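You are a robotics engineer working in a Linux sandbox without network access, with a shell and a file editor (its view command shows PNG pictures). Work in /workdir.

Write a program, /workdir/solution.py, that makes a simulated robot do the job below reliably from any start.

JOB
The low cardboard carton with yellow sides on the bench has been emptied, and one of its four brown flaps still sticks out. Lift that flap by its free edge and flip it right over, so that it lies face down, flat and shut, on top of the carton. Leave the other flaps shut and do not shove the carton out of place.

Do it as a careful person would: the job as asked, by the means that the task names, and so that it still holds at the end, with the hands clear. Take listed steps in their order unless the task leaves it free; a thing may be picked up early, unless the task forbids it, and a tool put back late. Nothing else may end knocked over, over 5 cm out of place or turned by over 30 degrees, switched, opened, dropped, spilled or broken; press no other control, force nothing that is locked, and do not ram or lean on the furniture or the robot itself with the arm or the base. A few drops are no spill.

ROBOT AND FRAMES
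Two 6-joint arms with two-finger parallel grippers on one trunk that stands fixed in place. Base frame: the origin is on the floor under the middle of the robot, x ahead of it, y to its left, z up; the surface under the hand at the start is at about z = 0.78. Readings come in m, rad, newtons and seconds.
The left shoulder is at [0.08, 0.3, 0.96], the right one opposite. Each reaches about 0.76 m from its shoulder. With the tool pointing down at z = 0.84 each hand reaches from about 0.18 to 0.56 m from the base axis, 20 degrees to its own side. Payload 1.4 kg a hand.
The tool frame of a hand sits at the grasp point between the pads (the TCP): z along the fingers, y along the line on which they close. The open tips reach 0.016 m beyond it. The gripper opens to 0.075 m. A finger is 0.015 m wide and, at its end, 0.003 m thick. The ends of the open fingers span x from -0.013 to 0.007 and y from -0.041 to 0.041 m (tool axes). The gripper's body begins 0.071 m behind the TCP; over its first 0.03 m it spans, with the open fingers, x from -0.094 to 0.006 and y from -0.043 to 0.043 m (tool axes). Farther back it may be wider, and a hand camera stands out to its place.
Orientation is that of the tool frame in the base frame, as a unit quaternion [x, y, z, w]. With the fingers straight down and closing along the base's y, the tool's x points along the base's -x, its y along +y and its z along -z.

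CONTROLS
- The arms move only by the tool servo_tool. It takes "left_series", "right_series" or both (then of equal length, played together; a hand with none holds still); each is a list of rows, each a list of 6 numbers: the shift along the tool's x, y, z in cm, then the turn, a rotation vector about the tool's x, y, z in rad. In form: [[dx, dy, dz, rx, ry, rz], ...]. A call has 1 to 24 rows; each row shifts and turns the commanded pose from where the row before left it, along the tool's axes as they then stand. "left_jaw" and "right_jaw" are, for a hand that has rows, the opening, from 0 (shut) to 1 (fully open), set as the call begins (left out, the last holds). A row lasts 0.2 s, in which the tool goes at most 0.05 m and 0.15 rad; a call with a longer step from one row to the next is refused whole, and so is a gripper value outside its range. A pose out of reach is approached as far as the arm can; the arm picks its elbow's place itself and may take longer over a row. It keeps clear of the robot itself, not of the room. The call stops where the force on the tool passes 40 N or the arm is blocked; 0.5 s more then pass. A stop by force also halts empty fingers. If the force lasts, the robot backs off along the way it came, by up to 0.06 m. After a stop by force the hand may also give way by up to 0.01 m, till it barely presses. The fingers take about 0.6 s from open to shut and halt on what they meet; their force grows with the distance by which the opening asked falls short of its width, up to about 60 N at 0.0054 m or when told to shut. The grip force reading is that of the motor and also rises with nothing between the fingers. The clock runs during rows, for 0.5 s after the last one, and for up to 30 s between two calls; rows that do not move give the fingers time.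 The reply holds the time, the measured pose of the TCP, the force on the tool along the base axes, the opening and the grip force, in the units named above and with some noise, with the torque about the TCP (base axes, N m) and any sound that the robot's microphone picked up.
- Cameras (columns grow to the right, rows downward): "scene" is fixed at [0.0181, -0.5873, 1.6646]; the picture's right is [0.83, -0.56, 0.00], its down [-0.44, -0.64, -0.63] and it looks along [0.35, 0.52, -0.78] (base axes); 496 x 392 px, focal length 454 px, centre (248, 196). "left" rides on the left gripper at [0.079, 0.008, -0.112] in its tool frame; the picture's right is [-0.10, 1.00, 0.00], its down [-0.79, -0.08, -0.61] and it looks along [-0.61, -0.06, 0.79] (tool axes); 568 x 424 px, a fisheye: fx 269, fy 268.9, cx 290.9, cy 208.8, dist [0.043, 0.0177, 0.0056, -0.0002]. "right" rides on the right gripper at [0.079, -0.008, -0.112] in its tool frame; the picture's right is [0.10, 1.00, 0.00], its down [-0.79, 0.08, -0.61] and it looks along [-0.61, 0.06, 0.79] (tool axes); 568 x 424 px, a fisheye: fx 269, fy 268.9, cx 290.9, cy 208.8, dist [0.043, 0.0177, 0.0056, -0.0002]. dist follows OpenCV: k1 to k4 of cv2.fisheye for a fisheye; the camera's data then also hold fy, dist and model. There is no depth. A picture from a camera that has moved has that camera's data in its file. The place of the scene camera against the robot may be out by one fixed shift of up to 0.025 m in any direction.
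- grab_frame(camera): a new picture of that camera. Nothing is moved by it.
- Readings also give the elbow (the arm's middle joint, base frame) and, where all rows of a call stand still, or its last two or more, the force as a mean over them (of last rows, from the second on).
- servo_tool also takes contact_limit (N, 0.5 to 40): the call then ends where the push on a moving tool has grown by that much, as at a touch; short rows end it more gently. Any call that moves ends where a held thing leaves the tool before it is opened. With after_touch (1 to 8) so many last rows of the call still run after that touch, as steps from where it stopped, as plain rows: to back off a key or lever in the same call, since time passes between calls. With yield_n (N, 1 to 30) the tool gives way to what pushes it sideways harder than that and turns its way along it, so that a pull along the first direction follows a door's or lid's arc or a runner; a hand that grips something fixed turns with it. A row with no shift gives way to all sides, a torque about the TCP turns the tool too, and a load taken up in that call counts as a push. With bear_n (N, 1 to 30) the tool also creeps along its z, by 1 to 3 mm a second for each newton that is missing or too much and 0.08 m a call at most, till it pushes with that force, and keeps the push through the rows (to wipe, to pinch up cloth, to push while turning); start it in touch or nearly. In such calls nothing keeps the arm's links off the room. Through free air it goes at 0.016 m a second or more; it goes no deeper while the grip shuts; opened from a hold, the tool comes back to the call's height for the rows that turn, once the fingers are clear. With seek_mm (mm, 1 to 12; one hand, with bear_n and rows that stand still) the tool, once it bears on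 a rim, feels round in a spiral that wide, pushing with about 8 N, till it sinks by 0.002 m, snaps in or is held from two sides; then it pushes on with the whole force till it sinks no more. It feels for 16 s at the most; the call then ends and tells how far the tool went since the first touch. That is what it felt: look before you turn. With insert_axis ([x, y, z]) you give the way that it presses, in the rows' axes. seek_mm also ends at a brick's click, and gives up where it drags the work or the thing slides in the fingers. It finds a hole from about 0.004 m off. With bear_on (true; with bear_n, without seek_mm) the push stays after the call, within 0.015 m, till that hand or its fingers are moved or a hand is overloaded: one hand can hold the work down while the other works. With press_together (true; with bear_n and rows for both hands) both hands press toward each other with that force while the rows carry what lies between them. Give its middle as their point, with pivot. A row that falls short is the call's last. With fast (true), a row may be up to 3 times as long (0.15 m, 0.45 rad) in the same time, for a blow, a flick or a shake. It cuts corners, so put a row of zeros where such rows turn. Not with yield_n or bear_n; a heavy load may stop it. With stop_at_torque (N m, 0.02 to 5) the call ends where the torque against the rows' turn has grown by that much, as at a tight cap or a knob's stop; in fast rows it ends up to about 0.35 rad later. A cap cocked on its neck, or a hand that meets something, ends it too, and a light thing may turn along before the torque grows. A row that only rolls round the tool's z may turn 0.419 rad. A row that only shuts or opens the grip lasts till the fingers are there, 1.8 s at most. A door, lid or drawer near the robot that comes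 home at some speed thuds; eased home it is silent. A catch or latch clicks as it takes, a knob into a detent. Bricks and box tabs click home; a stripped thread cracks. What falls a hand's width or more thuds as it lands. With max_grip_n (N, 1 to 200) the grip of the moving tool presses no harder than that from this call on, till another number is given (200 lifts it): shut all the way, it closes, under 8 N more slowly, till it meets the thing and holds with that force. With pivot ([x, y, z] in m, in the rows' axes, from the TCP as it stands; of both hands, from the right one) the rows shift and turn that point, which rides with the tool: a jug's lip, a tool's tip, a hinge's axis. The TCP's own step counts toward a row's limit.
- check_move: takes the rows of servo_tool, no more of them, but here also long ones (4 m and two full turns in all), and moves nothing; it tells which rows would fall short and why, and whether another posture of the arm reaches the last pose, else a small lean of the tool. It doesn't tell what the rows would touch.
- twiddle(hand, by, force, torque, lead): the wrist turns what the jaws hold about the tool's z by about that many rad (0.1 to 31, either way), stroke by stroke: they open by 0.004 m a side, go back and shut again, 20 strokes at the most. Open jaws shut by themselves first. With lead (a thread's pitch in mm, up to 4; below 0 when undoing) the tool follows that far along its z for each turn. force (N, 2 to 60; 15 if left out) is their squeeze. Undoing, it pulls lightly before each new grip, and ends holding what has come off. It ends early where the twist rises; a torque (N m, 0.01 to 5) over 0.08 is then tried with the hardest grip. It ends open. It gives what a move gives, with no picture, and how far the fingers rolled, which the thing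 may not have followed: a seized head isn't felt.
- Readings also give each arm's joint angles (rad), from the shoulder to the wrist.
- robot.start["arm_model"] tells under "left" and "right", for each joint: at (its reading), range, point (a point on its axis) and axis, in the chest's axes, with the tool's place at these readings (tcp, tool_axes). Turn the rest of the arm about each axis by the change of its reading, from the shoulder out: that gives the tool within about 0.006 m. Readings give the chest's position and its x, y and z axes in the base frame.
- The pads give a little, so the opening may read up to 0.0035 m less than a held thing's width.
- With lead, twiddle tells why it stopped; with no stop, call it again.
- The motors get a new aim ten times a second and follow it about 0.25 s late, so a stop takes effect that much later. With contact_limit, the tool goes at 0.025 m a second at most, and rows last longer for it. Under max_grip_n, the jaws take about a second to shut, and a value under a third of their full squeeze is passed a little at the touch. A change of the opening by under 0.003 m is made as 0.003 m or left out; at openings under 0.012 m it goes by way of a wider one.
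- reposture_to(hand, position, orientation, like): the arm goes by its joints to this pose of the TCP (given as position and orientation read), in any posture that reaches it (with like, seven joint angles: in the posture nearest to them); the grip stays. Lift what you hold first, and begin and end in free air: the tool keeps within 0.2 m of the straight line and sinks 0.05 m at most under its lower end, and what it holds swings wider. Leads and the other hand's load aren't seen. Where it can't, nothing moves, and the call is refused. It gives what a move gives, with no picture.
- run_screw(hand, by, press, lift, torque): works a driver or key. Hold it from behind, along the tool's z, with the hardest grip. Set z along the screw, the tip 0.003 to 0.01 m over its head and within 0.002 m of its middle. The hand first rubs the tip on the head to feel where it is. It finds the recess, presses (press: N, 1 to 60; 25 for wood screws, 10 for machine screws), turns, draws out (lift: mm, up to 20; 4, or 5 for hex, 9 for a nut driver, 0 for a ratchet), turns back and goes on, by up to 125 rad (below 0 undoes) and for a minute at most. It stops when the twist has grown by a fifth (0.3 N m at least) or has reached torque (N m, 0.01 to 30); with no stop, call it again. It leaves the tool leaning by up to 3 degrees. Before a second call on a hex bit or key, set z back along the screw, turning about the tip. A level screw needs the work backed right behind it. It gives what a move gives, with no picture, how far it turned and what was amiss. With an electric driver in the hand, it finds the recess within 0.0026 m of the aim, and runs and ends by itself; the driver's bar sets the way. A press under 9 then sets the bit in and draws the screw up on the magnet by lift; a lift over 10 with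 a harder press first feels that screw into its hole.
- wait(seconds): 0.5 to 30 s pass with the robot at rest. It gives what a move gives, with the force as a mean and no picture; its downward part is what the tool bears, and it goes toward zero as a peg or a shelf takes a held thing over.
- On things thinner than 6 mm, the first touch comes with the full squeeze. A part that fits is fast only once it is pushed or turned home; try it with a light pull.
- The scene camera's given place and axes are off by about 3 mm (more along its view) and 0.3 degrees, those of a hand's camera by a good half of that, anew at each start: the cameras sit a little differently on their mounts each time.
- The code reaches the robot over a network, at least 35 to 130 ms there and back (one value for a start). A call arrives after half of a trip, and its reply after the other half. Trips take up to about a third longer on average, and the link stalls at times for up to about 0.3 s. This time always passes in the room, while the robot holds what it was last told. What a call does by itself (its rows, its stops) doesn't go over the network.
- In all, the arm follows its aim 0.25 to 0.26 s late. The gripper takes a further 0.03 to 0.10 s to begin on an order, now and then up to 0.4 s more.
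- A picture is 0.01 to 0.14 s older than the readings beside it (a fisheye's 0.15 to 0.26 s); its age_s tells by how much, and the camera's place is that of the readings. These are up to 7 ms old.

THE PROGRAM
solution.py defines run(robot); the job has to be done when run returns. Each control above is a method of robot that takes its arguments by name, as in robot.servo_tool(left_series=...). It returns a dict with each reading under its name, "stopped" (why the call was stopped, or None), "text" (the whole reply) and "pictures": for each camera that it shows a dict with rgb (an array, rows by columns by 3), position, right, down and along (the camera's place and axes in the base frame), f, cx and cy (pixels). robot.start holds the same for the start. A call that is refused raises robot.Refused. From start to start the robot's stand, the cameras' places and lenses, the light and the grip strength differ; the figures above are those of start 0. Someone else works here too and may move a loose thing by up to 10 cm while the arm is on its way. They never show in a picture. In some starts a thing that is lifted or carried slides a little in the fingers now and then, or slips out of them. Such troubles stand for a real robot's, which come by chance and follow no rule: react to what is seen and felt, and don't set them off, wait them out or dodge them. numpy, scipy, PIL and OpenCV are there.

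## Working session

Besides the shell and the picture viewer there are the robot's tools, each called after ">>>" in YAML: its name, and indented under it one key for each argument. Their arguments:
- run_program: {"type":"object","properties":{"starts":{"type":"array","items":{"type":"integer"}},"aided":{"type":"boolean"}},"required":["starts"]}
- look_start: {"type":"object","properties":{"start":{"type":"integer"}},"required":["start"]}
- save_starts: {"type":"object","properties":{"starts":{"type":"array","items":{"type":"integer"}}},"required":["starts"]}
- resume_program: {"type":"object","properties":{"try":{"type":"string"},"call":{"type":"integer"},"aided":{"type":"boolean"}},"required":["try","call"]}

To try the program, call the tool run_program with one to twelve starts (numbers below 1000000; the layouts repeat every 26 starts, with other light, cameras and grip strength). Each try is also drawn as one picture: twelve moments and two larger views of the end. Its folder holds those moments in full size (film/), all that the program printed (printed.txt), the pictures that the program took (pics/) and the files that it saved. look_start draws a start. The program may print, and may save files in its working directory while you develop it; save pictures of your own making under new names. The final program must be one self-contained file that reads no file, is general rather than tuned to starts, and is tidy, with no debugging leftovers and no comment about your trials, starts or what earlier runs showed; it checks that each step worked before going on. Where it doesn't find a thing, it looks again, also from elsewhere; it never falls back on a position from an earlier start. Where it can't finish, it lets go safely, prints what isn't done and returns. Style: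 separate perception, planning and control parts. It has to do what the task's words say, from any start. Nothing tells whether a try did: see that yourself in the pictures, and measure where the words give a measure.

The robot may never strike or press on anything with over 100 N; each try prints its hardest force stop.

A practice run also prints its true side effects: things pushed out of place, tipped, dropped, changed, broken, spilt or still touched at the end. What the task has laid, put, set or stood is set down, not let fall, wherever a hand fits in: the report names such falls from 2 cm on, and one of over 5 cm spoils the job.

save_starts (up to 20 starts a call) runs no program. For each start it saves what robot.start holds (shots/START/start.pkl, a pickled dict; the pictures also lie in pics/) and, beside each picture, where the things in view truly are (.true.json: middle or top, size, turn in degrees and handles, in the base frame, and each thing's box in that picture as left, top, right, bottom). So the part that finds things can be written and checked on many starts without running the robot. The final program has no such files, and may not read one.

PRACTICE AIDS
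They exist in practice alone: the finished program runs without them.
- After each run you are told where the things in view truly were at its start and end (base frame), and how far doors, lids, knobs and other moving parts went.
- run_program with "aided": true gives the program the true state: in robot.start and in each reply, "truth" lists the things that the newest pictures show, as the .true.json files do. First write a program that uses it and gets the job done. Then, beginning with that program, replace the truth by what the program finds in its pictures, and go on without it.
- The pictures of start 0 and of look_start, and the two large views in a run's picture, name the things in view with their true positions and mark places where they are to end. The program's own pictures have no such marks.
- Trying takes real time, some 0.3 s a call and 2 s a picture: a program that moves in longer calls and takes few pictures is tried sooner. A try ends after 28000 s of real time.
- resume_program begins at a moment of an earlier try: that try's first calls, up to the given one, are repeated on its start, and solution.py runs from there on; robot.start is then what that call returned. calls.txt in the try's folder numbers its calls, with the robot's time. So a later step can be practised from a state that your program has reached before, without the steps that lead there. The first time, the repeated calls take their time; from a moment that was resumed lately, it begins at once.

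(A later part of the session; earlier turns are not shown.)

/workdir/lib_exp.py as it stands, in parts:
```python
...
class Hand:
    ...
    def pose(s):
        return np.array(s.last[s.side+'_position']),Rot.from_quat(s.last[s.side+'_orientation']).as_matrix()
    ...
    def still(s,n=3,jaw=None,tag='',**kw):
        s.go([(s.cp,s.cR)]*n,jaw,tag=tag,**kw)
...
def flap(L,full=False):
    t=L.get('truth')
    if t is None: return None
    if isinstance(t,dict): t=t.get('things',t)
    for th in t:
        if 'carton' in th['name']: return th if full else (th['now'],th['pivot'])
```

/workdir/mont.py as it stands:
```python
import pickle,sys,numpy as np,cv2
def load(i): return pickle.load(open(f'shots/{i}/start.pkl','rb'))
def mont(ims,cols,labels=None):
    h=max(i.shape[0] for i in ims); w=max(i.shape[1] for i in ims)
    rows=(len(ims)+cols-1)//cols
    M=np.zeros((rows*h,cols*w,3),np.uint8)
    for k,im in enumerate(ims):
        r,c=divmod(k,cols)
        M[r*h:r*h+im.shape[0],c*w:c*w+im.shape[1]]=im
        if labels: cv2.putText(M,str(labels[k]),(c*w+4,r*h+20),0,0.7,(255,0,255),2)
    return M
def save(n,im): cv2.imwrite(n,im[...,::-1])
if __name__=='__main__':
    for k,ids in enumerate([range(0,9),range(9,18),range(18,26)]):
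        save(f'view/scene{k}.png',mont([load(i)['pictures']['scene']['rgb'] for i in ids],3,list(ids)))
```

View /workdir/runs/004_start22/film.png

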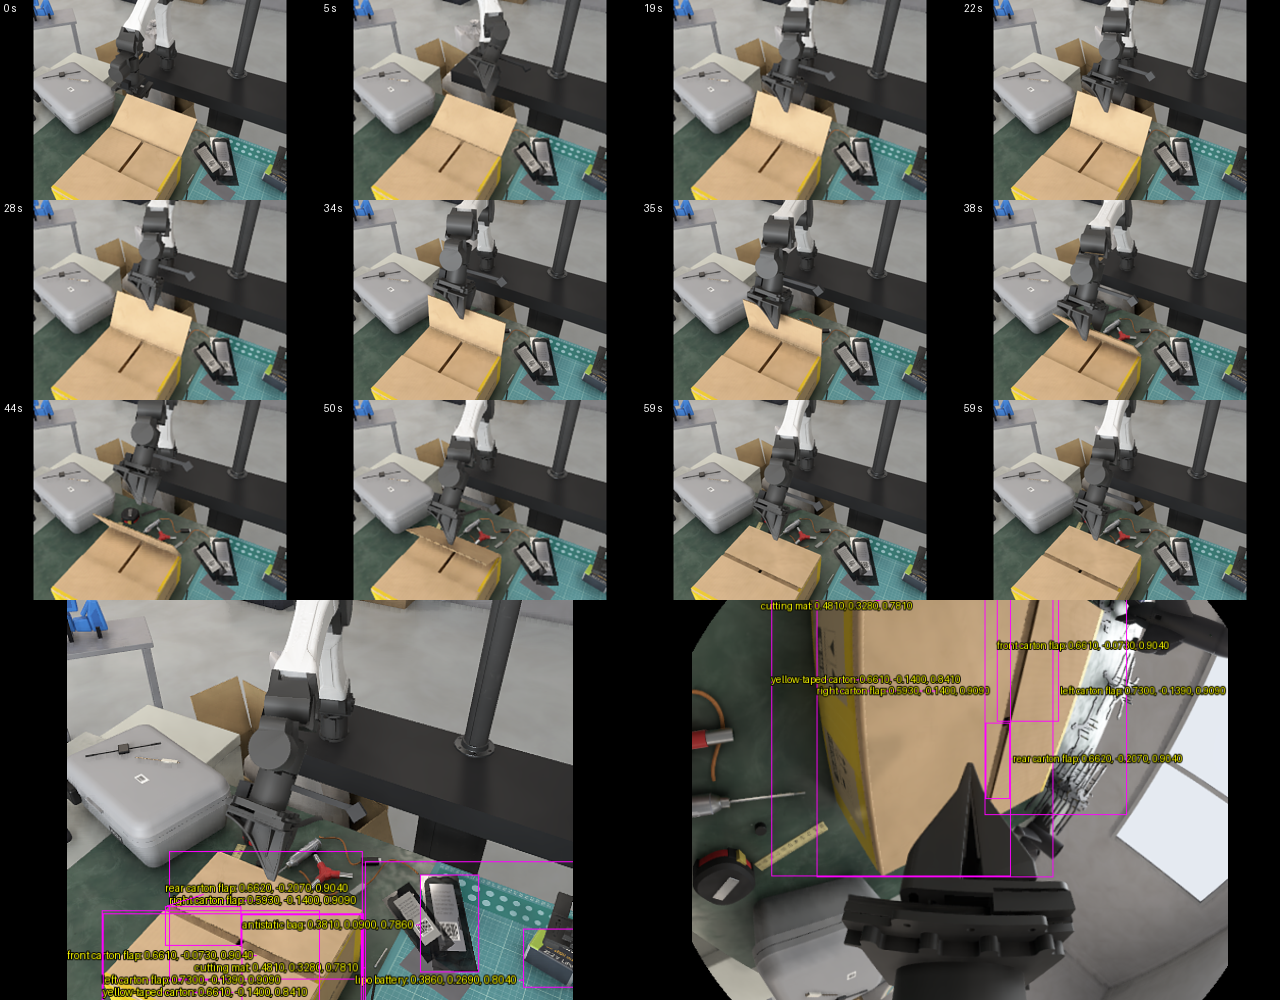

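```bash
cd /workdir; cat > body2.py <<'E'
import pickle,time
class Arm:
    def __init__(s,start,side):
        m=start['arm_model'][side]
        idx=[i for i,r in enumerate(m['range']) if r[1]>r[0]]
        s.idx=idx
        s.at=np.array(m['at'])[idx];s.rng=np.array(m['range'])[idx];s.pt=np.array(m['point'])[idx];s.ax=np.array(m['axis'])[idx]
        s.ax/=np.linalg.norm(s.ax,axis=1)[:,None]
        s.tcp=np.array(m['tcp']);s.R=np.array(m['tool_axes']).T
        s.chest=np.array(start['chest position'])
    def fk(s,q):
        R=np.eye(3);t=s.chest.copy();pts=[];axs=[]
        for Ri,pt,ax in zip(Rot.from_rotvec(s.ax*(q-s.at)[:,None]).as_matrix(),s.pt,s.ax):
            pts.append(R@pt+t);axs.append(R@ax)
            t=R@(pt-Ri@pt)+t;R=R@Ri
        return R@s.tcp+t,R@s.R,np.array(pts),np.array(axs)
    def ik(s,p,R,q):
        lo,hi=s.rng[:,0]+0.08,s.rng[:,1]-0.08
        lo[2]=0.6
        for _ in range(30):
            pp,RR,pts,axs=s.fk(q)
            e=np.r_[p-pp,0.2*Rot.from_matrix(R@RR.T).as_rotvec()]
            if np.linalg.norm(e)<5e-4:return q
            J=np.vstack([np.cross(axs,pp-pts).T,0.2*axs.T])
            dq=np.linalg.solve(J.T@J+1e-4*np.eye(6),J.T@e)
            q=np.clip(q+dq*min(1,0.5/np.abs(dq).max()),lo,hi)
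        return None
def run(robot):
    log=[]
    H=np.array(flap(robot.start,True)['pivot'])
    h=Hand(robot,'right');A=Arm(robot.start,'right')
    sg=1
    def snap(tag):
        pics={};tr={}
        for c in ('right','scene'):
            r=robot.grab_frame(camera=c);pics[c]=r['pictures'][c]
            for th in r['truth'] if isinstance(r['truth'],list) else r['truth']['things']: tr[th['name']]=th
        log.append(dict(tag=tag,pics=pics,truth=tr,read={k:v for k,v in h.last.items() if k not in('pictures','truth')}))
        pickle.dump((robot.start['arm_model'],log),open('log.pkl','wb'))
        return np.array(tr['right carton flap']['pivot']) if 'right carton flap' in tr else H
    def U(ang): a=np.radians(ang);return np.array([np.cos(a),0,np.sin(a)])
    def ori(phi):
        z=-U(phi);x=np.array([0,sg,0.]);return np.c_[x,np.cross(z,x),z]
    def at(ang,r,tool=None): return H+U(ang)*r+0.003*U(ang+90),ori(ang if tool is None else tool)
    def push(ang,phi,gap):
        tip=H+U(ang)*0.102+0.005*U(ang+90)
        return tip+0.016*U(phi)-gap/2*U(phi+90),ori(phi)
    def go(poses,**kw):
        h.cp,h.cR=h.pose();h.go(poses,**kw)
        if 'out of reach' in h.last['text']:print(h.last['text'].split('right_elbow')[1].split('chest')[0])
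    go([(np.array([h.cp[0]-0.02,h.cp[1],1.02]),h.cR)],tag='up')
    snap('up')
    go([at(125,0.28,135)],tag='look')
    H=snap('look')
    go([at(148,0.185)],tag='pre')
    H=snap('pre')
    go([at(148,0.118)],step=0.015,tag='in')
    H=snap('in')
    h.still(1,jaw=0.2,tag='near')
    h.still(1,jaw=0,max_grip_n=8,tag='shut')
    q=np.array(h.last['right_joint angles'])[A.idx]
    th=146;path=[]
    while th>=90:
        q1=A.ik(*at(th,0.118),q)
        if q1 is None:break
        q=q1;path.append(at(th,0.118));th-=3
    th+=3
    print('pinched to',th)
    go(path,tag='lift')
    H=snap('lift')
    phi=th;path=[]
    for a in np.linspace(th,8,21):
        while phi<170:
            q1=A.ik(*push(a,phi,0.045),q)
            if q1 is not None:break
            phi+=2
        q=q1;path.append(push(a,phi,0.045));print(round(a),phi,end='; ')
    print()
    h.still(1,jaw=0.6,tag='ease')
    go(path[:10],tag='over')
    snap('over')
    go(path[10:],tag='down')
    p,R=push(0,phi+3,0.045)
    go([(p,R)],step=0.005,tag='flat')
    for k in range(3):
        h.go([(h.cp-[0,0,0.005],h.cR)],tag='press')
    snap('press')
    go([(p+[-0.01,0,0.05],R)],tag='off')
    go([at(105,0.22,135)],jaw=1,tag='end')
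    snap('end')
    print({k:v for k,v in log[-1]['truth'].items() if 'carton' in k})
E
cat lib_exp.py body2.py > solution.py
```

```text
(no output)
```

>>> run_program:
  starts: [0,1,2]
  aided: true

```text
start 0: the program ran to its end; ended at 30 s after 32 calls; force stops 0; side effects: none; picture: runs/005_start0/film.png
truly, at the start (base frame, m): right carton flap middle [0.423, -0.14, 0.935], turned to 150.3 degrees (shut 0.0, open 150.0); receiver aerial middle [0.329, -0.537, 0.906], turned -180.0 degrees; case lid middle [0.363, -0.547, 0.894], turned to -0.0 degrees (shut 0.0, open 105.0); dipole aerial middle [0.336, -0.621, 0.908], turned 180.0 degrees; lipo battery middle [0.336, 0.269, 0.804], turned 78.0 degrees; battery lead middle [0.344, 0.329, 0.793]; balance socket middle [0.297, 0.314, 0.784], turned 150.0 degrees; battery plug middle [0.349, 0.351, 0.786], turned 21.0 degrees; balance lead middle [0.304, 0.389, 0.784]; grey carrying case middle [0.372, -0.55, 0.824], turned 164.0 degrees; balance plug middle [0.257, 0.412, 0.785], turned 166.0 degrees; cutting mat middle [0.431, 0.328, 0.781], turned 180.0 degrees; flux tub lid middle [0.29, 0.488, 0.802], turned 180.0 degrees; tape measure middle [0.311, -0.31, 0.795], turned -170.0 degrees; tape roll middle [0.355, 0.471, 0.788], turned -180.0 degrees; flux tub middle [0.29, 0.488, 0.792], turned -180.0 degrees
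truly, at the end (base frame, m): right carton flap middle [0.542, -0.138, 0.909], turned to -0.0 degrees (shut 0.0, open 150.0); lipo battery middle [0.336, 0.269, 0.804], turned 78.0 degrees; battery lead middle [0.344, 0.329, 0.793]; balance socket middle [0.297, 0.314, 0.784], turned 150.0 degrees; battery plug middle [0.349, 0.351, 0.786], turned 21.0 degrees; balance lead middle [0.304, 0.389, 0.784]; balance plug middle [0.257, 0.412, 0.785], turned 166.0 degrees; cutting mat middle [0.431, 0.328, 0.781], turned 180.0 degrees; flux tub lid middle [0.29, 0.488, 0.802], turned 180.0 degrees; tape roll middle [0.355, 0.471, 0.788], turned -180.0 degrees; flux tub middle [0.29, 0.488, 0.792], turned -180.0 degrees; rear carton flap middle [0.609, -0.207, 0.904], turned to -0.0 degrees (shut 0.0, open 150.0); front carton flap middle [0.612, -0.073, 0.904], turned to -0.0 degrees (shut 0.0, open 150.0); antistatic bag middle [0.331, 0.09, 0.786], turned 180.0 degrees; abrasive paper middle [0.444, 0.11, 0.782], its own corners [[0.455, 0.052, 0.782], [0.479, 0.156, 0.782], [0.433, 0.167, 0.782], [0.409, 0.063, 0.782]], 100% lying open; left carton flap middle [0.679, -0.141, 0.909], turned to -0.0 degrees (shut 0.0, open 150.0)
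truly, parts that move: right carton flap turns from 0 (shut) to 150 (open) degrees: 150.3 at the start, -0 to 150.7 on the way, -0 at the end; case lid turns from 0 (shut) to 105 (open) degrees: -0 at the start, -0 to -0 on the way, -0 at the end; rear carton flap turns from 0 (shut) to 150 (open) degrees: -0 at the start, -0 to -0 on the way, -0 at the end; front carton flap turns from 0 (shut) to 150 (open) degrees: -0 at the start, -0 to -0 on the way, -0 at the end; left carton flap turns from 0 (shut) to 150 (open) degrees: -0 at the start, -0 to -0 on the way, -0 at the end
 [0.479, -0.137, 0.906])
down       t=22.7 p=[ 0.6   -0.139  0.955] err=[ 3.923 -1.2    6.599] rot=[-0.026 -1.124 -0.333] F=[-4.7, -1.2, 1.1] w=0.0447 g=0.1 q=[0.237, 0.897, 0.0, 0.688, 1.215, 1.653, 1.799] flap=(13.5, [0.479, -0.137, 0.906])
flat       t=24.3 p=[ 0.598 -0.139  0.931] err=[ 1.532 -1.1   -4.664] rot=[ 0.349  0.143 -0.097] F=[12.1, 3.2, 4.0] w=0.0447 g=0.0 q=[0.239, 0.813, 0.0, 0.949, 1.007, 1.655, 1.796] flap=(-0.0, [0.479, -0.137, 0.906])
press      t=25.1 p=[ 0.598 -0.14   0.93 ] err=[ 1.532 -1.8   -0.364] rot=[ 0.269 -0.254 -0.113] F=[4.9, -0.2, 4.8] w=0.0447 g=0.1 q=[0.237, 0.803, 0.0, 0.97, 0.99, 1.655, 1.796] flap=(-0.0, [0.479, -0.137, 0.906])
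press      t=25.8 p=[ 0.598 -0.139  0.93 ] err=[ 1.432 -1.4    4.336] rot=[ 0.349 -0.175 -0.097] F=[7.3, 1.2, 6.1] w=0.0447 g=0.1 q=[0.239, 0.803, 0.0, 0.974, 0.986, 1.655, 1.796] flap=(-0.0, [0.479, -0.137, 0.906])
press      t=26.6 p=[ 0.598 -0.14   0.929] err=[ 1.332 -1.5    9.136] rot=[ 0.524 -0.509 -0.146] F=[6.3, 2.0, 8.4] w=0.0447 g=0.0 q=[0.239, 0.794, 0.0, 0.991, 0.97, 1.655, 1.796] flap=(-0.0, [0.479, -0.137, 0.906])
off        t=27.8 p=[ 0.584 -0.138  0.957] err=[ -3.168   0.3   -28.264] rot=[-0.555  2.289  0.305] F=[-2.6, -1.4, -3.0] w=0.0447 g=0.0 q=[0.25, 0.801, 0.0, 0.85, 1.157, 1.66, 1.798] flap=(-0.0, [0.479, -0.137, 0.906])
end        t=29.9 p=[ 0.422 -0.137  1.129] err=[ 2.338  0.6   10.473] rot=[ 0.132 -1.206  0.318] F=[1.5, -0.6, 0.5] w=0.0748 g=0.0 q=[0.452, -0.157, 0.0, 1.656, 0.887, 1.885, 1.892] flap=(-0.0, [0.479, -0.137, 0.906])
{'right carton flap': {'name': 'right carton flap', 'centre': [0.542, -0.138, 0.909], 'handles': [[0.596, -0.14, 0.909]], 'moves': 'turns', 'axis': [-0.02, -1.0, 0.0], 'pivot': [0.479, -0.137, 0.906], 'now': -0.0, 'shut_open': [0.0, 150.0]}, 'rear carton flap': {'name': 'rear carton flap', 'centre': [0.609, -0.207, 0.904], 'handles': [[0.61, -0.152, 0.904]], 'moves': 'turns', 'axis': [1.0, -0.02, 0.0], 'pivot': [0.608, -0.269, 0.904], 'now': -0.0, 'shut_open': [0.0, 150.0]}, 'front carton flap': {'name': 'front carton flap', 'centre': [0.612, -0.073, 0.904], 'handles': [[0.611, -0.127, 0.904]], 'moves': 'turns', 'axis': [-1.0, 0.02, 0.0], 'pivot': [0.613, -0.01, 0.904], 'now': -0.0, 'shut_open': [0.0, 150.0]}, 'left carton flap': {'name': 'left carton flap', 'centre': [0.679, -0.141, 0.909], 'handles': [[0.624, -0.14, 0.909]], 'moves': 'turns', 'axis': [0.02, 1.0, 0.0], 'pivot': [0.741, -0.142, 0.906], 'now': -0.0, 'shut_open':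 [0.0, 150.0]}}

start 1: the program ran to its end; ended at 33 s after 32 calls; force stops 0; side effects: none; picture: runs/005_start1/film.png
truly, at the start (base frame, m): right carton flap middle [0.523, -0.14, 0.935], turned to 150.3 degrees (shut 0.0, open 150.0); lipo battery middle [0.436, 0.269, 0.804], turned 78.0 degrees; balance socket middle [0.397, 0.314, 0.784], turned 150.0 degrees; battery lead middle [0.444, 0.329, 0.793]; battery strap middle [0.338, -0.254, 0.781], its own corners [[0.381, -0.273, 0.781], [0.306, -0.221, 0.781], [0.296, -0.233, 0.779], [0.371, -0.285, 0.781]], 100% lying open; battery plug middle [0.449, 0.351, 0.786], turned 21.0 degrees; balance lead middle [0.404, 0.389, 0.784]; tape measure middle [0.411, -0.31, 0.795], turned -170.0 degrees; balance plug middle [0.357, 0.412, 0.785], turned 166.0 degrees; cutting mat middle [0.531, 0.328, 0.781], turned 180.0 degrees; silver hex driver middle [0.462, -0.215, 0.79], turned -14.0 degrees; receiver lead middle [0.364, -0.148, 0.782]; rubber bung middle [0.479, -0.268, 0.784], turned -180.0 degrees; tape roll middle [0.455, 0.471, 0.788], turned -180.0 degrees; flux tub lid middle [0.39, 0.488, 0.802], turned 180.0 degrees; flux tub middle [0.39, 0.488, 0.792], turned -180.0 degrees
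truly, at the end (base frame, m): right carton flap middle [0.641, -0.139, 0.909], turned to -0.0 degrees (shut 0.0, open 150.0); lipo battery middle [0.436, 0.269, 0.804], turned 78.0 degrees; balance socket middle [0.397, 0.314, 0.784], turned 150.0 degrees; battery lead middle [0.444, 0.329, 0.793]; battery plug middle [0.449, 0.351, 0.786], turned 21.0 degrees; balance lead middle [0.404, 0.389, 0.784]; balance plug middle [0.357, 0.412, 0.785], turned 166.0 degrees; cutting mat middle [0.531, 0.328, 0.781], turned 180.0 degrees; tape roll middle [0.455, 0.471, 0.788], turned -180.0 degrees; flux tub lid middle [0.39, 0.488, 0.802], turned 180.0 degrees; flux tub middle [0.39, 0.488, 0.792], turned -180.0 degrees; antistatic bag middle [0.431, 0.09, 0.786], turned 180.0 degrees; abrasive paper middle [0.544, 0.11, 0.782], its own corners [[0.555, 0.052, 0.782], [0.579, 0.156, 0.782], [0.533, 0.167, 0.782], [0.509, 0.063, 0.782]], 100% lying open; antistatic bag middle [0.46, 0.047, 0.788], turned 180.0 degrees; rear carton flap middle [0.709, -0.206, 0.904], turned to -0.0 degrees (shut 0.0, open 150.0); front carton flap middle [0.71, -0.072, 0.904], turned to -0.0 degrees (shut 0.0, open 150.0)
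truly, parts that move: right carton flap turns from 0 (shut) to 150 (open) degrees: 150.3 at the start, -0 to 150.3 on the way, -0 at the end; rear carton flap turns from 0 (shut) to 150 (open) degrees: -0 at the start, -0 to -0 on the way, -0 at the end; front carton flap turns from 0 (shut) to 150 (open) degrees: -0 at the start, -0 to -0 on the way, -0 at the end; left carton flap turns from 0 (shut) to 150 (open) degrees: -0 at the start, -0 to -0 on the way, -0 at the end
, 0.738, 1.401, 1.651, 1.805] flap=(107.1, [0.579, -0.139, 0.906])
over       t=21.1 p=[ 0.63  -0.14   1.014] err=[ -1.298  -1.3   -10.758] rot=[ 0.598  1.873 -1.087] F=[4.2, 2.2, 3.3] w=0.0454 g=0.1 q=[0.237, 0.806, 0.0, 0.714, 1.056, 1.7, 1.792] flap=(60.7, [0.579, -0.139, 0.906])
down       t=24.3 p=[ 0.688 -0.14   0.964] err=[ 1.172 -0.7   11.959] rot=[-0.049 -1.098 -0.103] F=[-2.8, 0.7, 1.1] w=0.0454 g=0.0 q=[0.22, 0.967, 0.0, 0.689, 0.798, 1.714, 1.742] flap=(13.1, [0.579, -0.139, 0.906])
flat       t=26.1 p=[ 0.689 -0.139  0.942] err=[ 2.185 -0.1    3.554] rot=[ 0.39  -0.488 -0.111] F=[6.4, 3.7, 3.8] w=0.0454 g=0.1 q=[0.222, 0.909, 0.0, 0.913, 0.59, 1.716, 1.74] flap=(-0.0, [0.579, -0.139, 0.906])
press      t=27.0 p=[ 0.691 -0.139  0.941] err=[3.885 0.3   7.854] rot=[ 0.512 -1.122  0.023] F=[6.6, 2.7, 4.9] w=0.0453 g=0.1 q=[0.222, 0.908, 0.0, 0.927, 0.567, 1.716, 1.74] flap=(-0.0, [0.579, -0.139, 0.906])
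press      t=27.8 p=[ 0.693 -0.138  0.941] err=[ 5.785  0.9   12.754] rot=[ 0.797 -1.768 -0.041] F=[5.8, 0.3, 5.9] w=0.0453 g=0.0 q=[0.22, 0.908, 0.0, 0.937, 0.545, 1.712, 1.74] flap=(-0.0, [0.579, -0.139, 0.906])
press      t=28.7 p=[ 0.694 -0.138  0.941] err=[ 7.285  0.9   17.754] rot=[ 0.872 -2.355 -0.012] F=[6.0, 2.1, 6.3] w=0.0453 g=0.1 q=[0.22, 0.904, 0.0, 0.951, 0.522, 1.712, 1.74] flap=(-0.0, [0.579, -0.139, 0.906])
off        t=30.0 p=[ 0.672 -0.142  0.948] err=[ -4.815  -2.7   -40.346] rot=[-0.57   4.208  0.128] F=[-0.1, -0.2, -2.6] w=0.0454 g=0.0 q=[0.223, 0.901, 0.0, 0.852, 0.744, 1.714, 1.74] flap=(-0.0, [0.579, -0.139, 0.906])
end        t=32.2 p=[ 0.52  -0.137  1.127] err=[1.238 1.6   9.073] rot=[-0.728 -1.28   0.487] F=[5.3, 1.7, 3.1] w=0.075 g=0.1 q=[0.337, 0.183, 0.0, 1.323, 0.857, 1.813, 1.794] flap=(-0.0, [0.579, -0.139, 0.906])
{'right carton flap': {'name': 'right carton flap', 'centre': [0.641, -0.139, 0.909], 'handles': [[0.696, -0.139, 0.909]], 'moves': 'turns', 'axis': [0.0, -1.0, 0.0], 'pivot': [0.579, -0.139, 0.906], 'now': -0.0, 'shut_open': [0.0, 150.0]}, 'rear carton flap': {'name': 'rear carton flap', 'centre': [0.709, -0.206, 0.904], 'handles': [[0.71, -0.152, 0.904]], 'moves': 'turns', 'axis': [1.0, 0.0, 0.0], 'pivot': [0.709, -0.269, 0.904], 'now': -0.0, 'shut_open': [0.0, 150.0]}, 'front carton flap': {'name': 'front carton flap', 'centre': [0.71, -0.072, 0.904], 'handles': [[0.71, -0.127, 0.904]], 'moves': 'turns', 'axis': [-1.0, 0.0, 0.0], 'pivot': [0.71, -0.01, 0.904], 'now': -0.0, 'shut_open': [0.0, 150.0]}}

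start 2: the program ran to its end; ended at 30 s after 32 calls; force stops 0; side effects: none; picture: runs/005_start2/film.png
truly, at the start (base frame, m): right carton flap middle [0.473, -0.14, 0.935], turned to 150.3 degrees (shut 0.0, open 150.0); lipo battery middle [0.386, 0.269, 0.804], turned 78.0 degrees; battery lead middle [0.394, 0.329, 0.793]; tape measure middle [0.361, -0.31, 0.795], turned -170.0 degrees; battery plug middle [0.399, 0.351, 0.786], turned 21.0 degrees; balance socket middle [0.347, 0.314, 0.784], turned 150.0 degrees; battery strap middle [0.288, -0.254, 0.781], its own corners [[0.331, -0.273, 0.781], [0.256, -0.221, 0.781], [0.246, -0.233, 0.779], [0.321, -0.285, 0.781]], 100% lying open; cutting mat middle [0.481, 0.328, 0.781], turned 180.0 degrees; balance lead middle [0.354, 0.389, 0.784]; silver hex driver middle [0.412, -0.215, 0.79], turned -14.0 degrees; rubber bung middle [0.429, -0.268, 0.784], turned -180.0 degrees; balance plug middle [0.307, 0.412, 0.785], turned 166.0 degrees; short ruler middle [0.453, -0.316, 0.781], turned -166.0 degrees; receiver lead middle [0.314, -0.148, 0.782]; tape roll middle [0.405, 0.471, 0.788], turned -180.0 degrees; three-way socket wrench middle [0.389, -0.134, 0.788], turned 112.0 degrees
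truly, at the end (base frame, m): right carton flap middle [0.593, -0.141, 0.909], turned to -0.0 degrees (shut 0.0, open 150.0); lipo battery middle [0.386, 0.269, 0.804], turned 78.0 degrees; battery lead middle [0.394, 0.329, 0.793]; battery plug middle [0.399, 0.351, 0.786], turned 21.0 degrees; balance socket middle [0.347, 0.314, 0.784], turned 150.0 degrees; cutting mat middle [0.481, 0.328, 0.781], turned 180.0 degrees; balance lead middle [0.354, 0.389, 0.784]; balance plug middle [0.307, 0.412, 0.785], turned 166.0 degrees; tape roll middle [0.405, 0.471, 0.788], turned -180.0 degrees; flux tub lid middle [0.34, 0.488, 0.802], turned 180.0 degrees; flux tub middle [0.34, 0.488, 0.792], turned -180.0 degrees; antistatic bag middle [0.381, 0.09, 0.786], turned 180.0 degrees; abrasive paper middle [0.494, 0.11, 0.782], its own corners [[0.505, 0.052, 0.782], [0.529, 0.156, 0.782], [0.483, 0.167, 0.782], [0.459, 0.063, 0.782]], 100% lying open; antistatic bag middle [0.41, 0.047, 0.788], turned 180.0 degrees; screw bag middle [0.508, 0.54, 0.796], turned -180.0 degrees; small zip bag middle [0.651, 0.405, 0.782], its own corners [[0.635, 0.343, 0.782], [0.71, 0.429, 0.782], [0.666, 0.467, 0.782], [0.591, 0.381, 0.782]], 100% lying open
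truly, parts that move: right carton flap turns from 0 (shut) to 150 (open) degrees: 150.3 at the start, -0 to 150.3 on the way, -0 at the end; rear carton flap turns from 0 (shut) to 150 (open) degrees: -0 at the start, -0 to -0 on the way, -0 at the end; front carton flap turns from 0 (shut) to 150 (open) degrees: -0 at the start, -0 to -0 on the way, -0 at the end; left carton flap turns from 0 (shut) to 150 (open) degrees: -0 at the start, -0 to -0 on the way, -0 at the end
rot=[ 0.435 -0.381  1.115] F=[-9.2, -2.0, -5.8] w=0.004 g=11.3 q=[0.279, 0.511, 0.0, 1.049, 1.335, 1.627, 1.826] flap=(105.1, [0.531, -0.139, 0.906])
104 104; 99 106; 94 108; 90 108; 85 110; 80 112; 75 112; 70 114; 66 114; 61 116; 56 116; 51 118; 46 118; 42 118; 37 120; 32 120; 27 120; 22 120; 18 120; 13 120; 8 120; 
ease       t=16.9 p=[ 0.497 -0.141  1.02 ] err=[-0.242 -1.5   -0.069] rot=[ 0.996 -0.22   0.531] F=[-5.2, -0.8, -3.3] w=0.0452 g=0.1 q=[0.274, 0.515, 0.0, 1.049, 1.335, 1.621, 1.833] flap=(105.1, [0.531, -0.139, 0.906])
over       t=19.4 p=[ 0.589 -0.139  1.016] err=[-0.406  0.5   -6.221] rot=[ 0.286  1.329 -0.516] F=[4.1, 1.5, 1.8] w=0.0452 g=0.0 q=[0.25, 0.791, 0.0, 0.663, 1.267, 1.672, 1.808] flap=(60.8, [0.531, -0.139, 0.906])
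down       t=22.4 p=[ 0.643 -0.14   0.962] err=[ 0.503 -1.    11.547] rot=[ 0.084 -1.178 -0.313] F=[-1.9, 0.0, 2.2] w=0.0452 g=0.1 q=[0.23, 0.883, 0.0, 0.768, 0.96, 1.689, 1.773] flap=(15.7, [0.531, -0.139, 0.906])
flat       t=24.2 p=[ 0.644 -0.139  0.934] err=[ 0.944 -0.4   -2.273] rot=[ 0.256  0.386 -0.009] F=[1.2, 0.6, 3.0] w=0.0452 g=0.0 q=[0.23, 0.84, 0.0, 0.967, 0.777, 1.689, 1.768] flap=(-0.0, [0.531, -0.139, 0.906])
press      t=25.0 p=[ 0.645 -0.139  0.934] err=[ 1.744 -0.3    2.327] rot=[0.411 0.23  0.037] F=[1.0, 1.1, 4.0] w=0.0452 g=0.0 q=[0.23, 0.84, 0.0, 0.972, 0.768, 1.689, 1.768] flap=(-0.0, [0.531, -0.139, 0.906])
press      t=25.8 p=[ 0.646 -0.139  0.934] err=[2.444 0.4   7.427] rot=[ 0.489 -0.36   0.06 ] F=[7.5, 1.7, 6.4] w=0.0452 g=0.0 q=[0.23, 0.836, 0.0, 0.983, 0.754, 1.689, 1.768] flap=(-0.0, [0.531, -0.139, 0.906])
press      t=26.6 p=[ 0.646 -0.139  0.934] err=[ 2.444  0.3   12.027] rot=[ 0.567 -0.794  0.083] F=[-0.6, -0.2, 6.5] w=0.0452 g=0.0 q=[0.23, 0.826, 0.0, 1.009, 0.728, 1.688, 1.768] flap=(-0.0, [0.531, -0.139, 0.906])
off        t=27.7 p=[ 0.633 -0.142  0.958] err=[ -0.056  -2.7   -28.573] rot=[-0.823  2.333 -0.075] F=[-7.3, -3.0, -2.9] w=0.0452 g=0.1 q=[0.234, 0.829, 0.0, 0.873, 0.922, 1.702, 1.768] flap=(-0.0, [0.531, -0.139, 0.906])
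end        t=29.9 p=[ 0.472 -0.138  1.124] err=[0.838 1.    5.973] rot=[-0.031 -0.769  0.075] F=[5.9, 1.4, 4.0] w=0.075 g=0.0 q=[0.382, 0.007, 0.0, 1.527, 0.845, 1.841, 1.841] flap=(-0.0, [0.531, -0.139, 0.906])
{'right carton flap': {'name': 'right carton flap', 'centre': [0.593, -0.141, 0.909], 'handles': [[0.648, -0.142, 0.909]], 'moves': 'turns', 'axis': [-0.02, -1.0, 0.0], 'pivot': [0.531, -0.139, 0.906], 'now': -0.0, 'shut_open': [0.0, 150.0]}}
```

```bash
cd /workdir; ls runs runs/*start0; for d in runs/00[567]*; do echo $d; cut -c1-1500 $d/printed.txt; done
```

```text
runs:
003_start22
004_start22
005_start0
005_start1
005_start2

runs/005_start0:
calls.txt
film
film.png
log.pkl
pics
printed.txt
solution.py
runs/005_start0
up         t=0.8 p=[ 0.217 -0.463  1.019] err=[ 0.7 -1.  -0.8] rot=[ 0.115  0.229 -0.001] F=[4.0, -3.2, 2.7] w=0.075 g=0.0 q=[-0.679, -0.038, 0.0, 1.709, 1.473, 1.576, -0.672] flap=(150.3, [0.479, -0.14, 0.906])
look       t=4.5 p=[ 0.311 -0.145  1.13 ] err=[-5.141 -4.7   -3.742] rot=[-2.119  0.764  3.422] F=[-0.3, -3.3, -5.2] w=0.075 g=0.0 q=[0.668, -0.456, 0.0, 1.808, 1.129, 2.005, 2.014] flap=(150.3, [0.479, -0.14, 0.906])
: [-0.0159, -0.36, 1.1972]
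right hand out of reach, approached as far as the arm can: row 15 (row 15: joint 6 at its end (1 is at the shoulder); short by 0.007 m and 0.035 rad)
right joints allow a turn about the tool's z of: [0.0, -4.363]

pre        t=5.9 p=[ 0.319 -0.143  1.084] err=[-1.221 -2.6   82.309] rot=[-1.542  8.131  2.113] F=[3.1, 0.5, 4.1] w=0.075 g=0.2 q=[0.693, -0.56, 0.0, 2.119, 0.836, 2.068, 2.018] flap=(150.3, [0.479, -0.14, 0.906])
: [-0.0332, -0.3769, 1.1839]
right hand out of reach, approached as far as the arm can: row 3 (row 3: joint 6 at its end (1 is at the shoulder); short by 0.027 m and 0.052 rad)
right joints allow a turn about the tool's z of: [0.0, -4.363]

in         t=8.5 p=[ 0.38  -0.141  0.967] err=[ 2.459 -0.5    1.214] rot=[ 1.872 -0.424 -1.371] F=[-1.2, 0.3, 4.8] w=0.075 g=0.0 q=[0.581, -0.368, 0.0, 2.628, -0.054, 2.061, 1.941] flap=(150.3, [0.479, -0.14, 0.906])
near       t=9.8 p=[ 0.38  -0.142  0.966] err=[ 2.759 -1.6   -0.386] rot=[ 1.73  -0.424 -1.45 ] F=[0.3, 1.1, 1.8] w=0.0145 g=0.1 q=[0.578, -0.365, 0.0, 2.634, -0.063, 2.059, 1.939] flap=(146.1, [0.479, -0.14, 0.906])
shut       t=11.2 p=[ 0.378 -0.141  0.962] err=[ 0.659 -1.4   -4.286] rot=[ 0.574 -0.023 -0.701] F=[-2.0, -2.0, 0.5] w=0.0032 g=6.2 q=[0.579, -0.365, 0.0, 2.639, -0.061, 2.058, 1.922] flap=(150.7, [0.484, -0.141, 0.913])
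pinched to 101
lift       t=15.0 p=[ 0.449 -0.141  1.025] err=[-5.04 -0.5   3.54] rot=[0.599 0.288 0.546] F=[-9.3, -1.4, -6.4] w=0.0034 g=8.6 q=[0.307, 0.372, 0.0, 1.222, 1.367, 1.616, 1.864] flap=(103.3, [0.48, -0.138, 0.907])
101 101; 96 101; 92 103; 87 103; 82 105; 78 105; 73 105; 68 107; 64 107; 59 107; 54 107; 50 107; 45 109; 41 109; 36 109; 31 109; 27 109; 22 109; 17 109; 13 109; 8 109; 
ease       t=17.1 p=[ 0.448 -0.14   1.025] err=[-5.84 -0.4   3.34] rot=[0.391 0.288 1.014] F=[-1.1, 0.4, -1.1] w=0.0447 g=0.0 q=[0.309, 0.372, 0.0, 1.222, 1.367, 1.618, 1.857] flap=(103.3, [0.479, -0.137, 0.906])
over       t=19.7 p=[ 0.548 -0.141  1.024] err=[ 2.849 -2.6    4.589] rot=[ 0.664 -0.326 -1.703] F=[-7.1, -0.9, -3.1] w=0.0447 g=0.1 q=[0.257, 0.74, 0.0, 0.674, 1.435, 1.644, 1.848] flap=(59.9, [0.479, -0.137, 0.906])
down       t=22.7 p=[ 0.6   -0.139  0.955] err=[ 3.923 -1.2    6.599] rot=[-0.026 -1.124 -0.333] F=[-4.7, -1.2, 1.1] w=0.0447 g=0.1 q=[0.237, 0.897, 0.0, 0.688, 1.215, 1.653, 1.799] flap=(13.5, [0.479, -0.137, 0.906])
flat       t=24.3 p=[ 0.598 -0.139  0.931] err=[ 1.532 -1.1   -4.664] rot=[ 0.349  0.143 -0.097] F=[12.1, 3.2, 4.0] w=0.0447 g=0.0 q=[0.239, 0.813, 0.0, 0.949, 1.007, 1.655, 1.796] flap=(-0.0, [0.479, -0.137, 0.906])
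press      t=25.1 p=[ 0.598 -0.14   0.93 ] err=[ 1.532 -1.8   -0.364] rot=[ 0.269 -0.254 -0.113] F=[4.9, -0.2, 4.8] w=0.0447 g=0.1 q=[0.237, 0.803, 0.0, 0.97, 0.99, 1.655, 1.796] flap=(-0.0, [0.479, -0.137, 0.906])
press      t=25.8 p=[ 0.598 -0.139  0.93 ] err=[ 1.432 -1.4    4.336] rot=[ 0.349 -0.175 -0.097] F=[7.3, 1.2, 6.1] w=0.0447 g=0.1 q=[0.239, 0.803, 0.0, 0.974, 0.986, 1.655, 1.796] flap=(-0.0, [0.479, -0.137, 0.906])
press      t=26.6 p=[ 0.598 -0.14   0.929] err=[ 1.332 -1.5    9.136] rot=[ 0.524 -0.509 -0.146] F=[6.3, 2.0, 8.4] w=0.0447 g=0.0 q=[0.239, 0.794, 0.0, 0.991, 0.97, 1.655, 1.796] flap=(-0.0, [0.479, -0.137, 0.906])
off        t=27.8 p=[ 0.584 -0.138  0.957] err=[ -3.168   0.3   -28.264] rot=[-0.555  2.289  0.305] F=[-2.6, -1.4, -3.0] w=0.0447 g=0.0 q=[0.25, 0.801, 0.0, 0.85, 1.157, 1.66, 1.798] flap=(-0.0, [0.479, -0.137, 0.906])
end        t=29.9 p=[ 0.422 -0.137  1.129] err=[ 2.338  0.6   10.473] rot=[ 0.132 -1.206  0.318] F=[1.5, -0.6, 0.5] w=0.0748 g=0.0 q=[0.452, -0.157, 0.0, 1.656, 0.887, 1.885, 1.892] flap=(-0.0, [0.479, -0.137, 0.906])
{'right carton flap': {'name': 'right carton flap', 'centre': [0.542, -0.138, 0.909], 'handles': [[0.596, -0.14, 0.909]], 'moves': 'turns', 'axis': [-0.02, -1.0, 0.0], 'pivot': [0.479, -0.137, 0.906], 'now': -0.0, 'shut_open': [0.0, 150.0]}, 'rear carton flap': {'name': 'rear carton flap', 'centre': [0.609, -0.207, 0.904], 'handles': [[0.61, -0.152, 0.904]], 'moves': 'turns', 'axis': [1.0, -0.02, 0.0], 'pivot': [0.608, -0.269, 0.904], 'now': -0.0, 'shut_open': [0.0, 150.0]}, 'front carton flap': {'name': 'front carton flap', 'centre': [0.612, -0.073, 0.904], 'handles': [[0.611, -0.127, 0.904]], 'moves': 'turns', 'axis': [-1.0, 0.02, 0.0], 'pivot': [0.613, -0.01, 0.904], 'now': -0.0, 'shut_open': [0.0, 150.0]},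 'left carton flap': {'name': 'left carton flap', 'centre': [0.679, -0.141, 0.909], 'handles': [[0.624, -0.14, 0.909]], 'moves': 'turns', 'axis': [0.02, 1.0, 0.0], 'pivot': [0.741, -0.142, 0.906], 'now': -0.0, 'shut_open': [0.0, 150.0]}}
runs/005_start1
up         t=1.6 p=[ 0.286 -0.3    1.017] err=[-0.2 -0.2 -3.1] rot=[-0.004  0.688  0.113] F=[-4.7, 0.1, -3.5] w=0.075 g=0.0 q=[0.005, 0.009, 0.0, 1.672, 1.47, 1.576, -0.005] flap=(150.3, [0.579, -0.14, 0.906])
look       t=5.6 p=[ 0.412 -0.142  1.137] err=[-3.741 -1.6    3.258] rot=[ 0.088 -0.078  0.212] F=[-2.9, -2.3, -4.9] w=0.075 g=0.1 q=[0.452, -0.171, 0.0, 1.621, 0.955, 1.881, 1.899] flap=(150.3, [0.579, -0.14, 0.906])
pre        t=7.5 p=[ 0.425 -0.138  1.009] err=[4.879 1.9   7.709] rot=[ 0.826 -1.078 -0.654] F=[0.7, -1.1, 2.8] w=0.075 g=0.0 q=[0.489, -0.265, 0.0, 2.395, 0.038, 1.988, 1.855] flap=(150.3, [0.579, -0.14, 0.906])
in         t=9.5 p=[ 0.472 -0.141  0.958] err=[-4.841 -0.9   -7.886] rot=[-0.849  0.992  0.363] F=[-5.8, -0.7, 0.3] w=0.075 g=0.1 q=[0.4, 0.005, 0.0, 2.356, -0.176, 1.904, 1.782] flap=(150.3, [0.579, -0.14, 0.906])
near       t=11.0 p=[ 0.474 -0.141  0.96 ] err=[-3.241 -0.6   -5.986] rot=[-0.598  0.52   0.41 ] F=[-2.1, 0.8, -0.3] w=0.0151 g=0.1 q=[0.4, 0.007, 0.0, 2.354, -0.185, 1.904, 1.78] flap=(150.3, [0.579, -0.14, 0.906])
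shut       t=12.3 p=[ 0.477 -0.14   0.965] err=[-0.441  0.2   -1.486] rot=[-0.598 -0.786  0.41 ] F=[-2.7, -2.0, 1.5] w=0.003 g=55.8 q=[0.4, 0.007, 0.0, 2.354, -0.208, 1.909, 1.775] flap=(149.5, [0.579, -0.14, 0.906])
pinched to 107
lift       t=15.7 p=[ 0.542 -0.139  1.018] err=[0.369 1.1   0.133] rot=[-0.28   0.075  0.778] F=[-11.6, -3.0, -5.5] w=0.0033 g=8.4 q=[0.264, 0.714, 0.0, 0.738, 1.403, 1.649, 1.808] flap=(107.1, [0.579, -0.139, 0.906])
107 111; 102 113; 97 115; 92 117; 87 117; 82 119; 77 121; 72 123; 67 123; 62 125; 58 125; 53 127; 48 127; 43 127; 38 129; 33 129; 28 129; 23 129; 18 129; 13 129; 8 129; 
ease       t=18.5 p=[ 0.542 -0.139  1.019] err=[0.669 1.5   1.033] rot=[-0.488 -0.246  1.074] F=[0.6, -0.3, 0.4] w=0.0454 g=0.0 q=[0.265, 0.712, 0.0, 0.738, 1.401, 1.651, 1.805] flap=(107.1, [0.579, -0.139, 0.906])
over       t=21.1 p=[ 0.63  -0.14   1.014] err=[ -1.298  -1.3   -10.758] rot=[ 0.598  1.873 -1.087] F=[4.2, 2.2, 3.3] w=0.0454 g=0.1 q=[0.237, 0.806, 0.0, 0.714, 1.056, 1.7, 1.792] flap=(60.7, [0.579, -0.139, 0.906])
down       t=24.3 p=[ 0.688 -0.14   0.964] err=[ 1.172 -0.7   11.959] rot=[-0.049 -1.098 -0.103] F=[-2.8, 0.7, 1.1] w=0.0454 g=0.0 q=[0.22, 0.967, 0.0, 0.689, 0.798, 1.714, 1.742] flap=(13.1, [0.579, -0.139, 0.906])
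flat       t=26.1 p=[ 0.689 -0.139  0.942] err=[ 2.185 -0.1    3.554] rot=[ 0.39  -0.488 -0.111] F=[6.4, 3.7, 3.8] w=0.0454 g=0.1 q=[0.222, 0.909, 0.0, 0.913, 0.59, 1.716, 1.74] flap=(-0.0, [0.579, -0.139, 0.906])
press      t=27.0 p=[ 0.691 -0.139  0.941] err=[3.885 0.3   7.854] rot=[ 0.512 -1.122  0.023] F=[6.6, 2.7, 4.9] w=0.0453 g=0.1 q=[0.222, 0.908, 0.0, 0.927, 0.567, 1.716, 1.74] flap=(-0.0, [0.579, -0.139, 0.906])
press      t=27.8 p=[ 0.693 -0.138  0.941] err=[ 5.785  0.9   12.754] rot=[ 0.797 -1.768 -0.041] F=[5.8, 0.3, 5.9] w=0.0453 g=0.0 q=[0.22, 0.908, 0.0, 0.937, 0.545, 1.712, 1.74] flap=(-0.0, [0.579, -0.139, 0.906])
press      t=28.7 p=[ 0.694 -0.138  0.941] err=[ 7.285  0.9   17.754] rot=[ 0.872 -2.355 -0.012] F=[6.0, 2.1, 6.3] w=0.0453 g=0.1 q=[0.22, 0.904, 0.0, 0.951, 0.522, 1.712, 1.74] flap=(-0.0, [0.579, -0.139, 0.906])
off        t=30.0 p=[ 0.672 -0.142  0.948] err=[ -4.815  -2.7   -40.346] rot=[-0.57   4.208  0.128] F=[-0.1, -0.2, -2.6] w=0.0454 g=0.0 q=[0.223, 0.901, 0.0, 0.852, 0.744, 1.714, 1.74] flap=(-0.0, [0.579, -0.139, 0.906])
end        t=32.2 p=[ 0.52  -0.137  1.127] err=[1.238 1.6   9.073] rot=[-0.728 -1.28   0.487] F=[5.3, 1.7, 3.1] w=0.075 g=0.1 q=[0.337, 0.183, 0.0, 1.323, 0.857, 1.813, 1.794] flap=(-0.0, [0.579, -0.139, 0.906])
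{'right carton flap': {'name': 'right carton flap', 'centre': [0.641, -0.139, 0.909], 'handles': [[0.696, -0.139, 0.909]], 'moves': 'turns', 'axis': [0.0, -1.0, 0.0], 'pivot': [0.579, -0.139, 0.906], 'now': -0.0, 'shut_open': [0.0, 150.0]}, 'rear carton flap': {'name': 'rear carton flap', 'centre': [0.709, -0.206, 0.904], 'handles': [[0.71, -0.152, 0.904]], 'moves': 'turns', 'axis': [1.0, 0.0, 0.0], 'pivot': [0.709, -0.269, 0.904], 'now': -0.0, 'shut_open': [0.0, 150.0]}, 'front carton flap': {'name': 'front carton flap', 'centre': [0.71, -0.072, 0.904], 'handles': [[0.71, -0.127, 0.904]], 'moves': 'turns', 'axis': [-1.0, 0.0, 0.0], 'pivot': [0.71, -0.01, 0.904], 'now': -0.0, 'shut_open': [0.0, 150.0]}}
runs/005_start2
up         t=1.6 p=[ 0.284 -0.299  1.018] err=[-1.9  0.4 -2. ] rot=[-0.005  0.802  0.112] F=[-0.4, 0.5, -2.7] w=0.075 g=0.1 q=[0.009, 0.005, 0.0, 1.672, 1.478, 1.576, -0.005] flap=(150.3, [0.529, -0.14, 0.906])
look       t=5.3 p=[ 0.365 -0.142  1.137] err=[-0.741 -1.7    3.058] rot=[-0.093 -0.769  0.225] F=[-0.6, -4.3, -2.7] w=0.075 g=0.1 q=[0.55, -0.319, 0.0, 1.731, 1.009, 1.953, 1.97] flap=(150.3, [0.529, -0.14, 0.906])
pre        t=7.1 p=[ 0.374 -0.136  1.006] err=[3.479 3.7   4.009] rot=[ 0.771  0.048 -0.221] F=[1.4, 0.7, 3.6] w=0.075 g=0.0 q=[0.602, -0.449, 0.0, 2.501, 0.166, 2.068, 1.934] flap=(150.3, [0.529, -0.14, 0.906])
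in         t=8.8 p=[ 0.423 -0.142  0.962] err=[-4.441 -2.5   -4.386] rot=[-0.67   0.119 -0.464] F=[-2.6, -0.9, -0.3] w=0.075 g=0.0 q=[0.482, -0.185, 0.0, 2.52, -0.143, 1.986, 1.838] flap=(150.3, [0.529, -0.14, 0.906])
near       t=10.2 p=[ 0.423 -0.142  0.961] err=[-3.941 -2.3   -4.786] rot=[-0.575  0.229 -0.133] F=[-1.3, 0.5, -0.3] w=0.015 g=0.0 q=[0.478, -0.183, 0.0, 2.519, -0.145, 1.977, 1.834] flap=(150.3, [0.529, -0.14, 0.906])
shut       t=12.1 p=[ 0.426 -0.142  0.965] err=[-1.341 -2.1   -0.686] rot=[-1.747 -0.786  0.143] F=[-1.3, -0.7, -0.1] w=0.0035 g=11.9 q=[0.478, -0.182, 0.0, 2.512, -0.155, 1.988, 1.808] flap=(149.4, [0.531, -0.142, 0.908])
pinched to 104
lift       t=15.7 p=[ 0.496 -0.14   1.02 ] err=[-1.542  0.1    0.431] rot=[ 0.435 -0.381  1.115] F=[-9.2, -2.0, -5.8] w=0.004 g=11.3 q=[0.279, 0.511, 0.0, 1.049, 1.335, 1.627, 1.826] flap=(105.1, [0.531, -0.139, 0.906])
104 104; 99 106; 94 108; 90 108; 85 110; 80 112; 75 112; 70 114; 66 114; 61 116; 56 116; 51 118; 46 118; 42 118; 37 120; 32 120; 27 120; 22 120; 18 120; 13 120; 8 120; 
ease       t=16.9 p=[ 0.497 -0.141  1.02 ] err=[-0.242 -1.5   -0.069] rot=[ 0.996 -0.22   0.531] F=[-5.2, -0.8, -3.3] w=0.0452 g=0.1 q=[0.274, 0.515, 0.0, 1.049, 1.335, 1.621, 1.833] flap=(105.1, [0.531, -0.139, 0.906])
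over       t=19.4 p=[ 0.589 -0.139  1.016] err=[-0.406  0.5   -6.221] rot=[ 0.286  1.329 -0.516] F=[4.1, 1.5, 1.8] w=0.0452 g=0.0 q=[0.25, 0.791, 0.0, 0.663, 1.267, 1.672, 1.808] flap=(60.8, [0.531, -0.139, 0.906])
down       t=22.4 p=[ 0.643 -0.14   0.962] err=[ 0.503 -1.    11.547] rot=[ 0.084 -1.178 -0.313] F=[-1.9, 0.0, 2.2] w=0.0452 g=0.1 q=[0.23, 0.883, 0.0, 0.768, 0.96, 1.689, 1.773] flap=(15.7, [0.531, -0.139, 0.906])
flat       t=24.2 p=[ 0.644 -0.139  0.934] err=[ 0.944 -0.4   -2.273] rot=[ 0.256  0.386 -0.009] F=[1.2, 0.6, 3.0] w=0.0452 g=0.0 q=[0.23, 0.84, 0.0, 0.967, 0.777, 1.689, 1.768] flap=(-0.0, [0.531, -0.139, 0.906])
press      t=25.0 p=[ 0.645 -0.139  0.934] err=[ 1.744 -0.3    2.327] rot=[0.411 0.23  0.037] F=[1.0, 1.1, 4.0] w=0.0452 g=0.0 q=[0.23, 0.84, 0.0, 0.972, 0.768, 1.689, 1.768] flap=(-0.0, [0.531, -0.139, 0.906])
press      t=25.8 p=[ 0.646 -0.139  0.934] err=[2.444 0.4   7.427] rot=[ 0.489 -0.36   0.06 ] F=[7.5, 1.7, 6.4] w=0.0452 g=0.0 q=[0.23, 0.836, 0.0, 0.983, 0.754, 1.689, 1.768] flap=(-0.0, [0.531, -0.139, 0.906])
press      t=26.6 p=[ 0.646 -0.139  0.934] err=[ 2.444  0.3   12.027] rot=[ 0.567 -0.794  0.083] F=[-0.6, -0.2, 6.5] w=0.0452 g=0.0 q=[0.23, 0.826, 0.0, 1.009, 0.728, 1.688, 1.768] flap=(-0.0, [0.531, -0.139, 0.906])
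off        t=27.7 p=[ 0.633 -0.142  0.958] err=[ -0.056  -2.7   -28.573] rot=[-0.823  2.333 -0.075] F=[-7.3, -3.0, -2.9] w=0.0452 g=0.1 q=[0.234, 0.829, 0.0, 0.873, 0.922, 1.702, 1.768] flap=(-0.0, [0.531, -0.139, 0.906])
end        t=29.9 p=[ 0.472 -0.138  1.124] err=[0.838 1.    5.973] rot=[-0.031 -0.769  0.075] F=[5.9, 1.4, 4.0] w=0.075 g=0.0 q=[0.382, 0.007, 0.0, 1.527, 0.845, 1.841, 1.841] flap=(-0.0, [0.531, -0.139, 0.906])
{'right carton flap': {'name': 'right carton flap', 'centre': [0.593, -0.141, 0.909], 'handles': [[0.648, -0.142, 0.909]], 'moves': 'turns', 'axis': [-0.02, -1.0, 0.0], 'pivot': [0.531, -0.139, 0.906], 'now': -0.0, 'shut_open': [0.0, 150.0]}}
```

```bash
cd /workdir; cat > showlog.py <<'E'
import sys,pickle
from mont import *
def ll(d): return pickle.load(open(f'runs/{d}/log.pkl','rb'))
if __name__=='__main__':
    ims=[];lab=[]
    for d in sys.argv[2:]:
        for e in ll(d)[1]:
            ims.append(cv2.resize(e['pics'][sys.argv[1]]['rgb'],None,fx=.75,fy=.75,interpolation=cv2.INTER_AREA));lab.append(e['tag'])
    save('view/a.png',mont(ims,4,lab))
E
python3 showlog.py right 005_start1 005_start2
```

```text
(no output)
```

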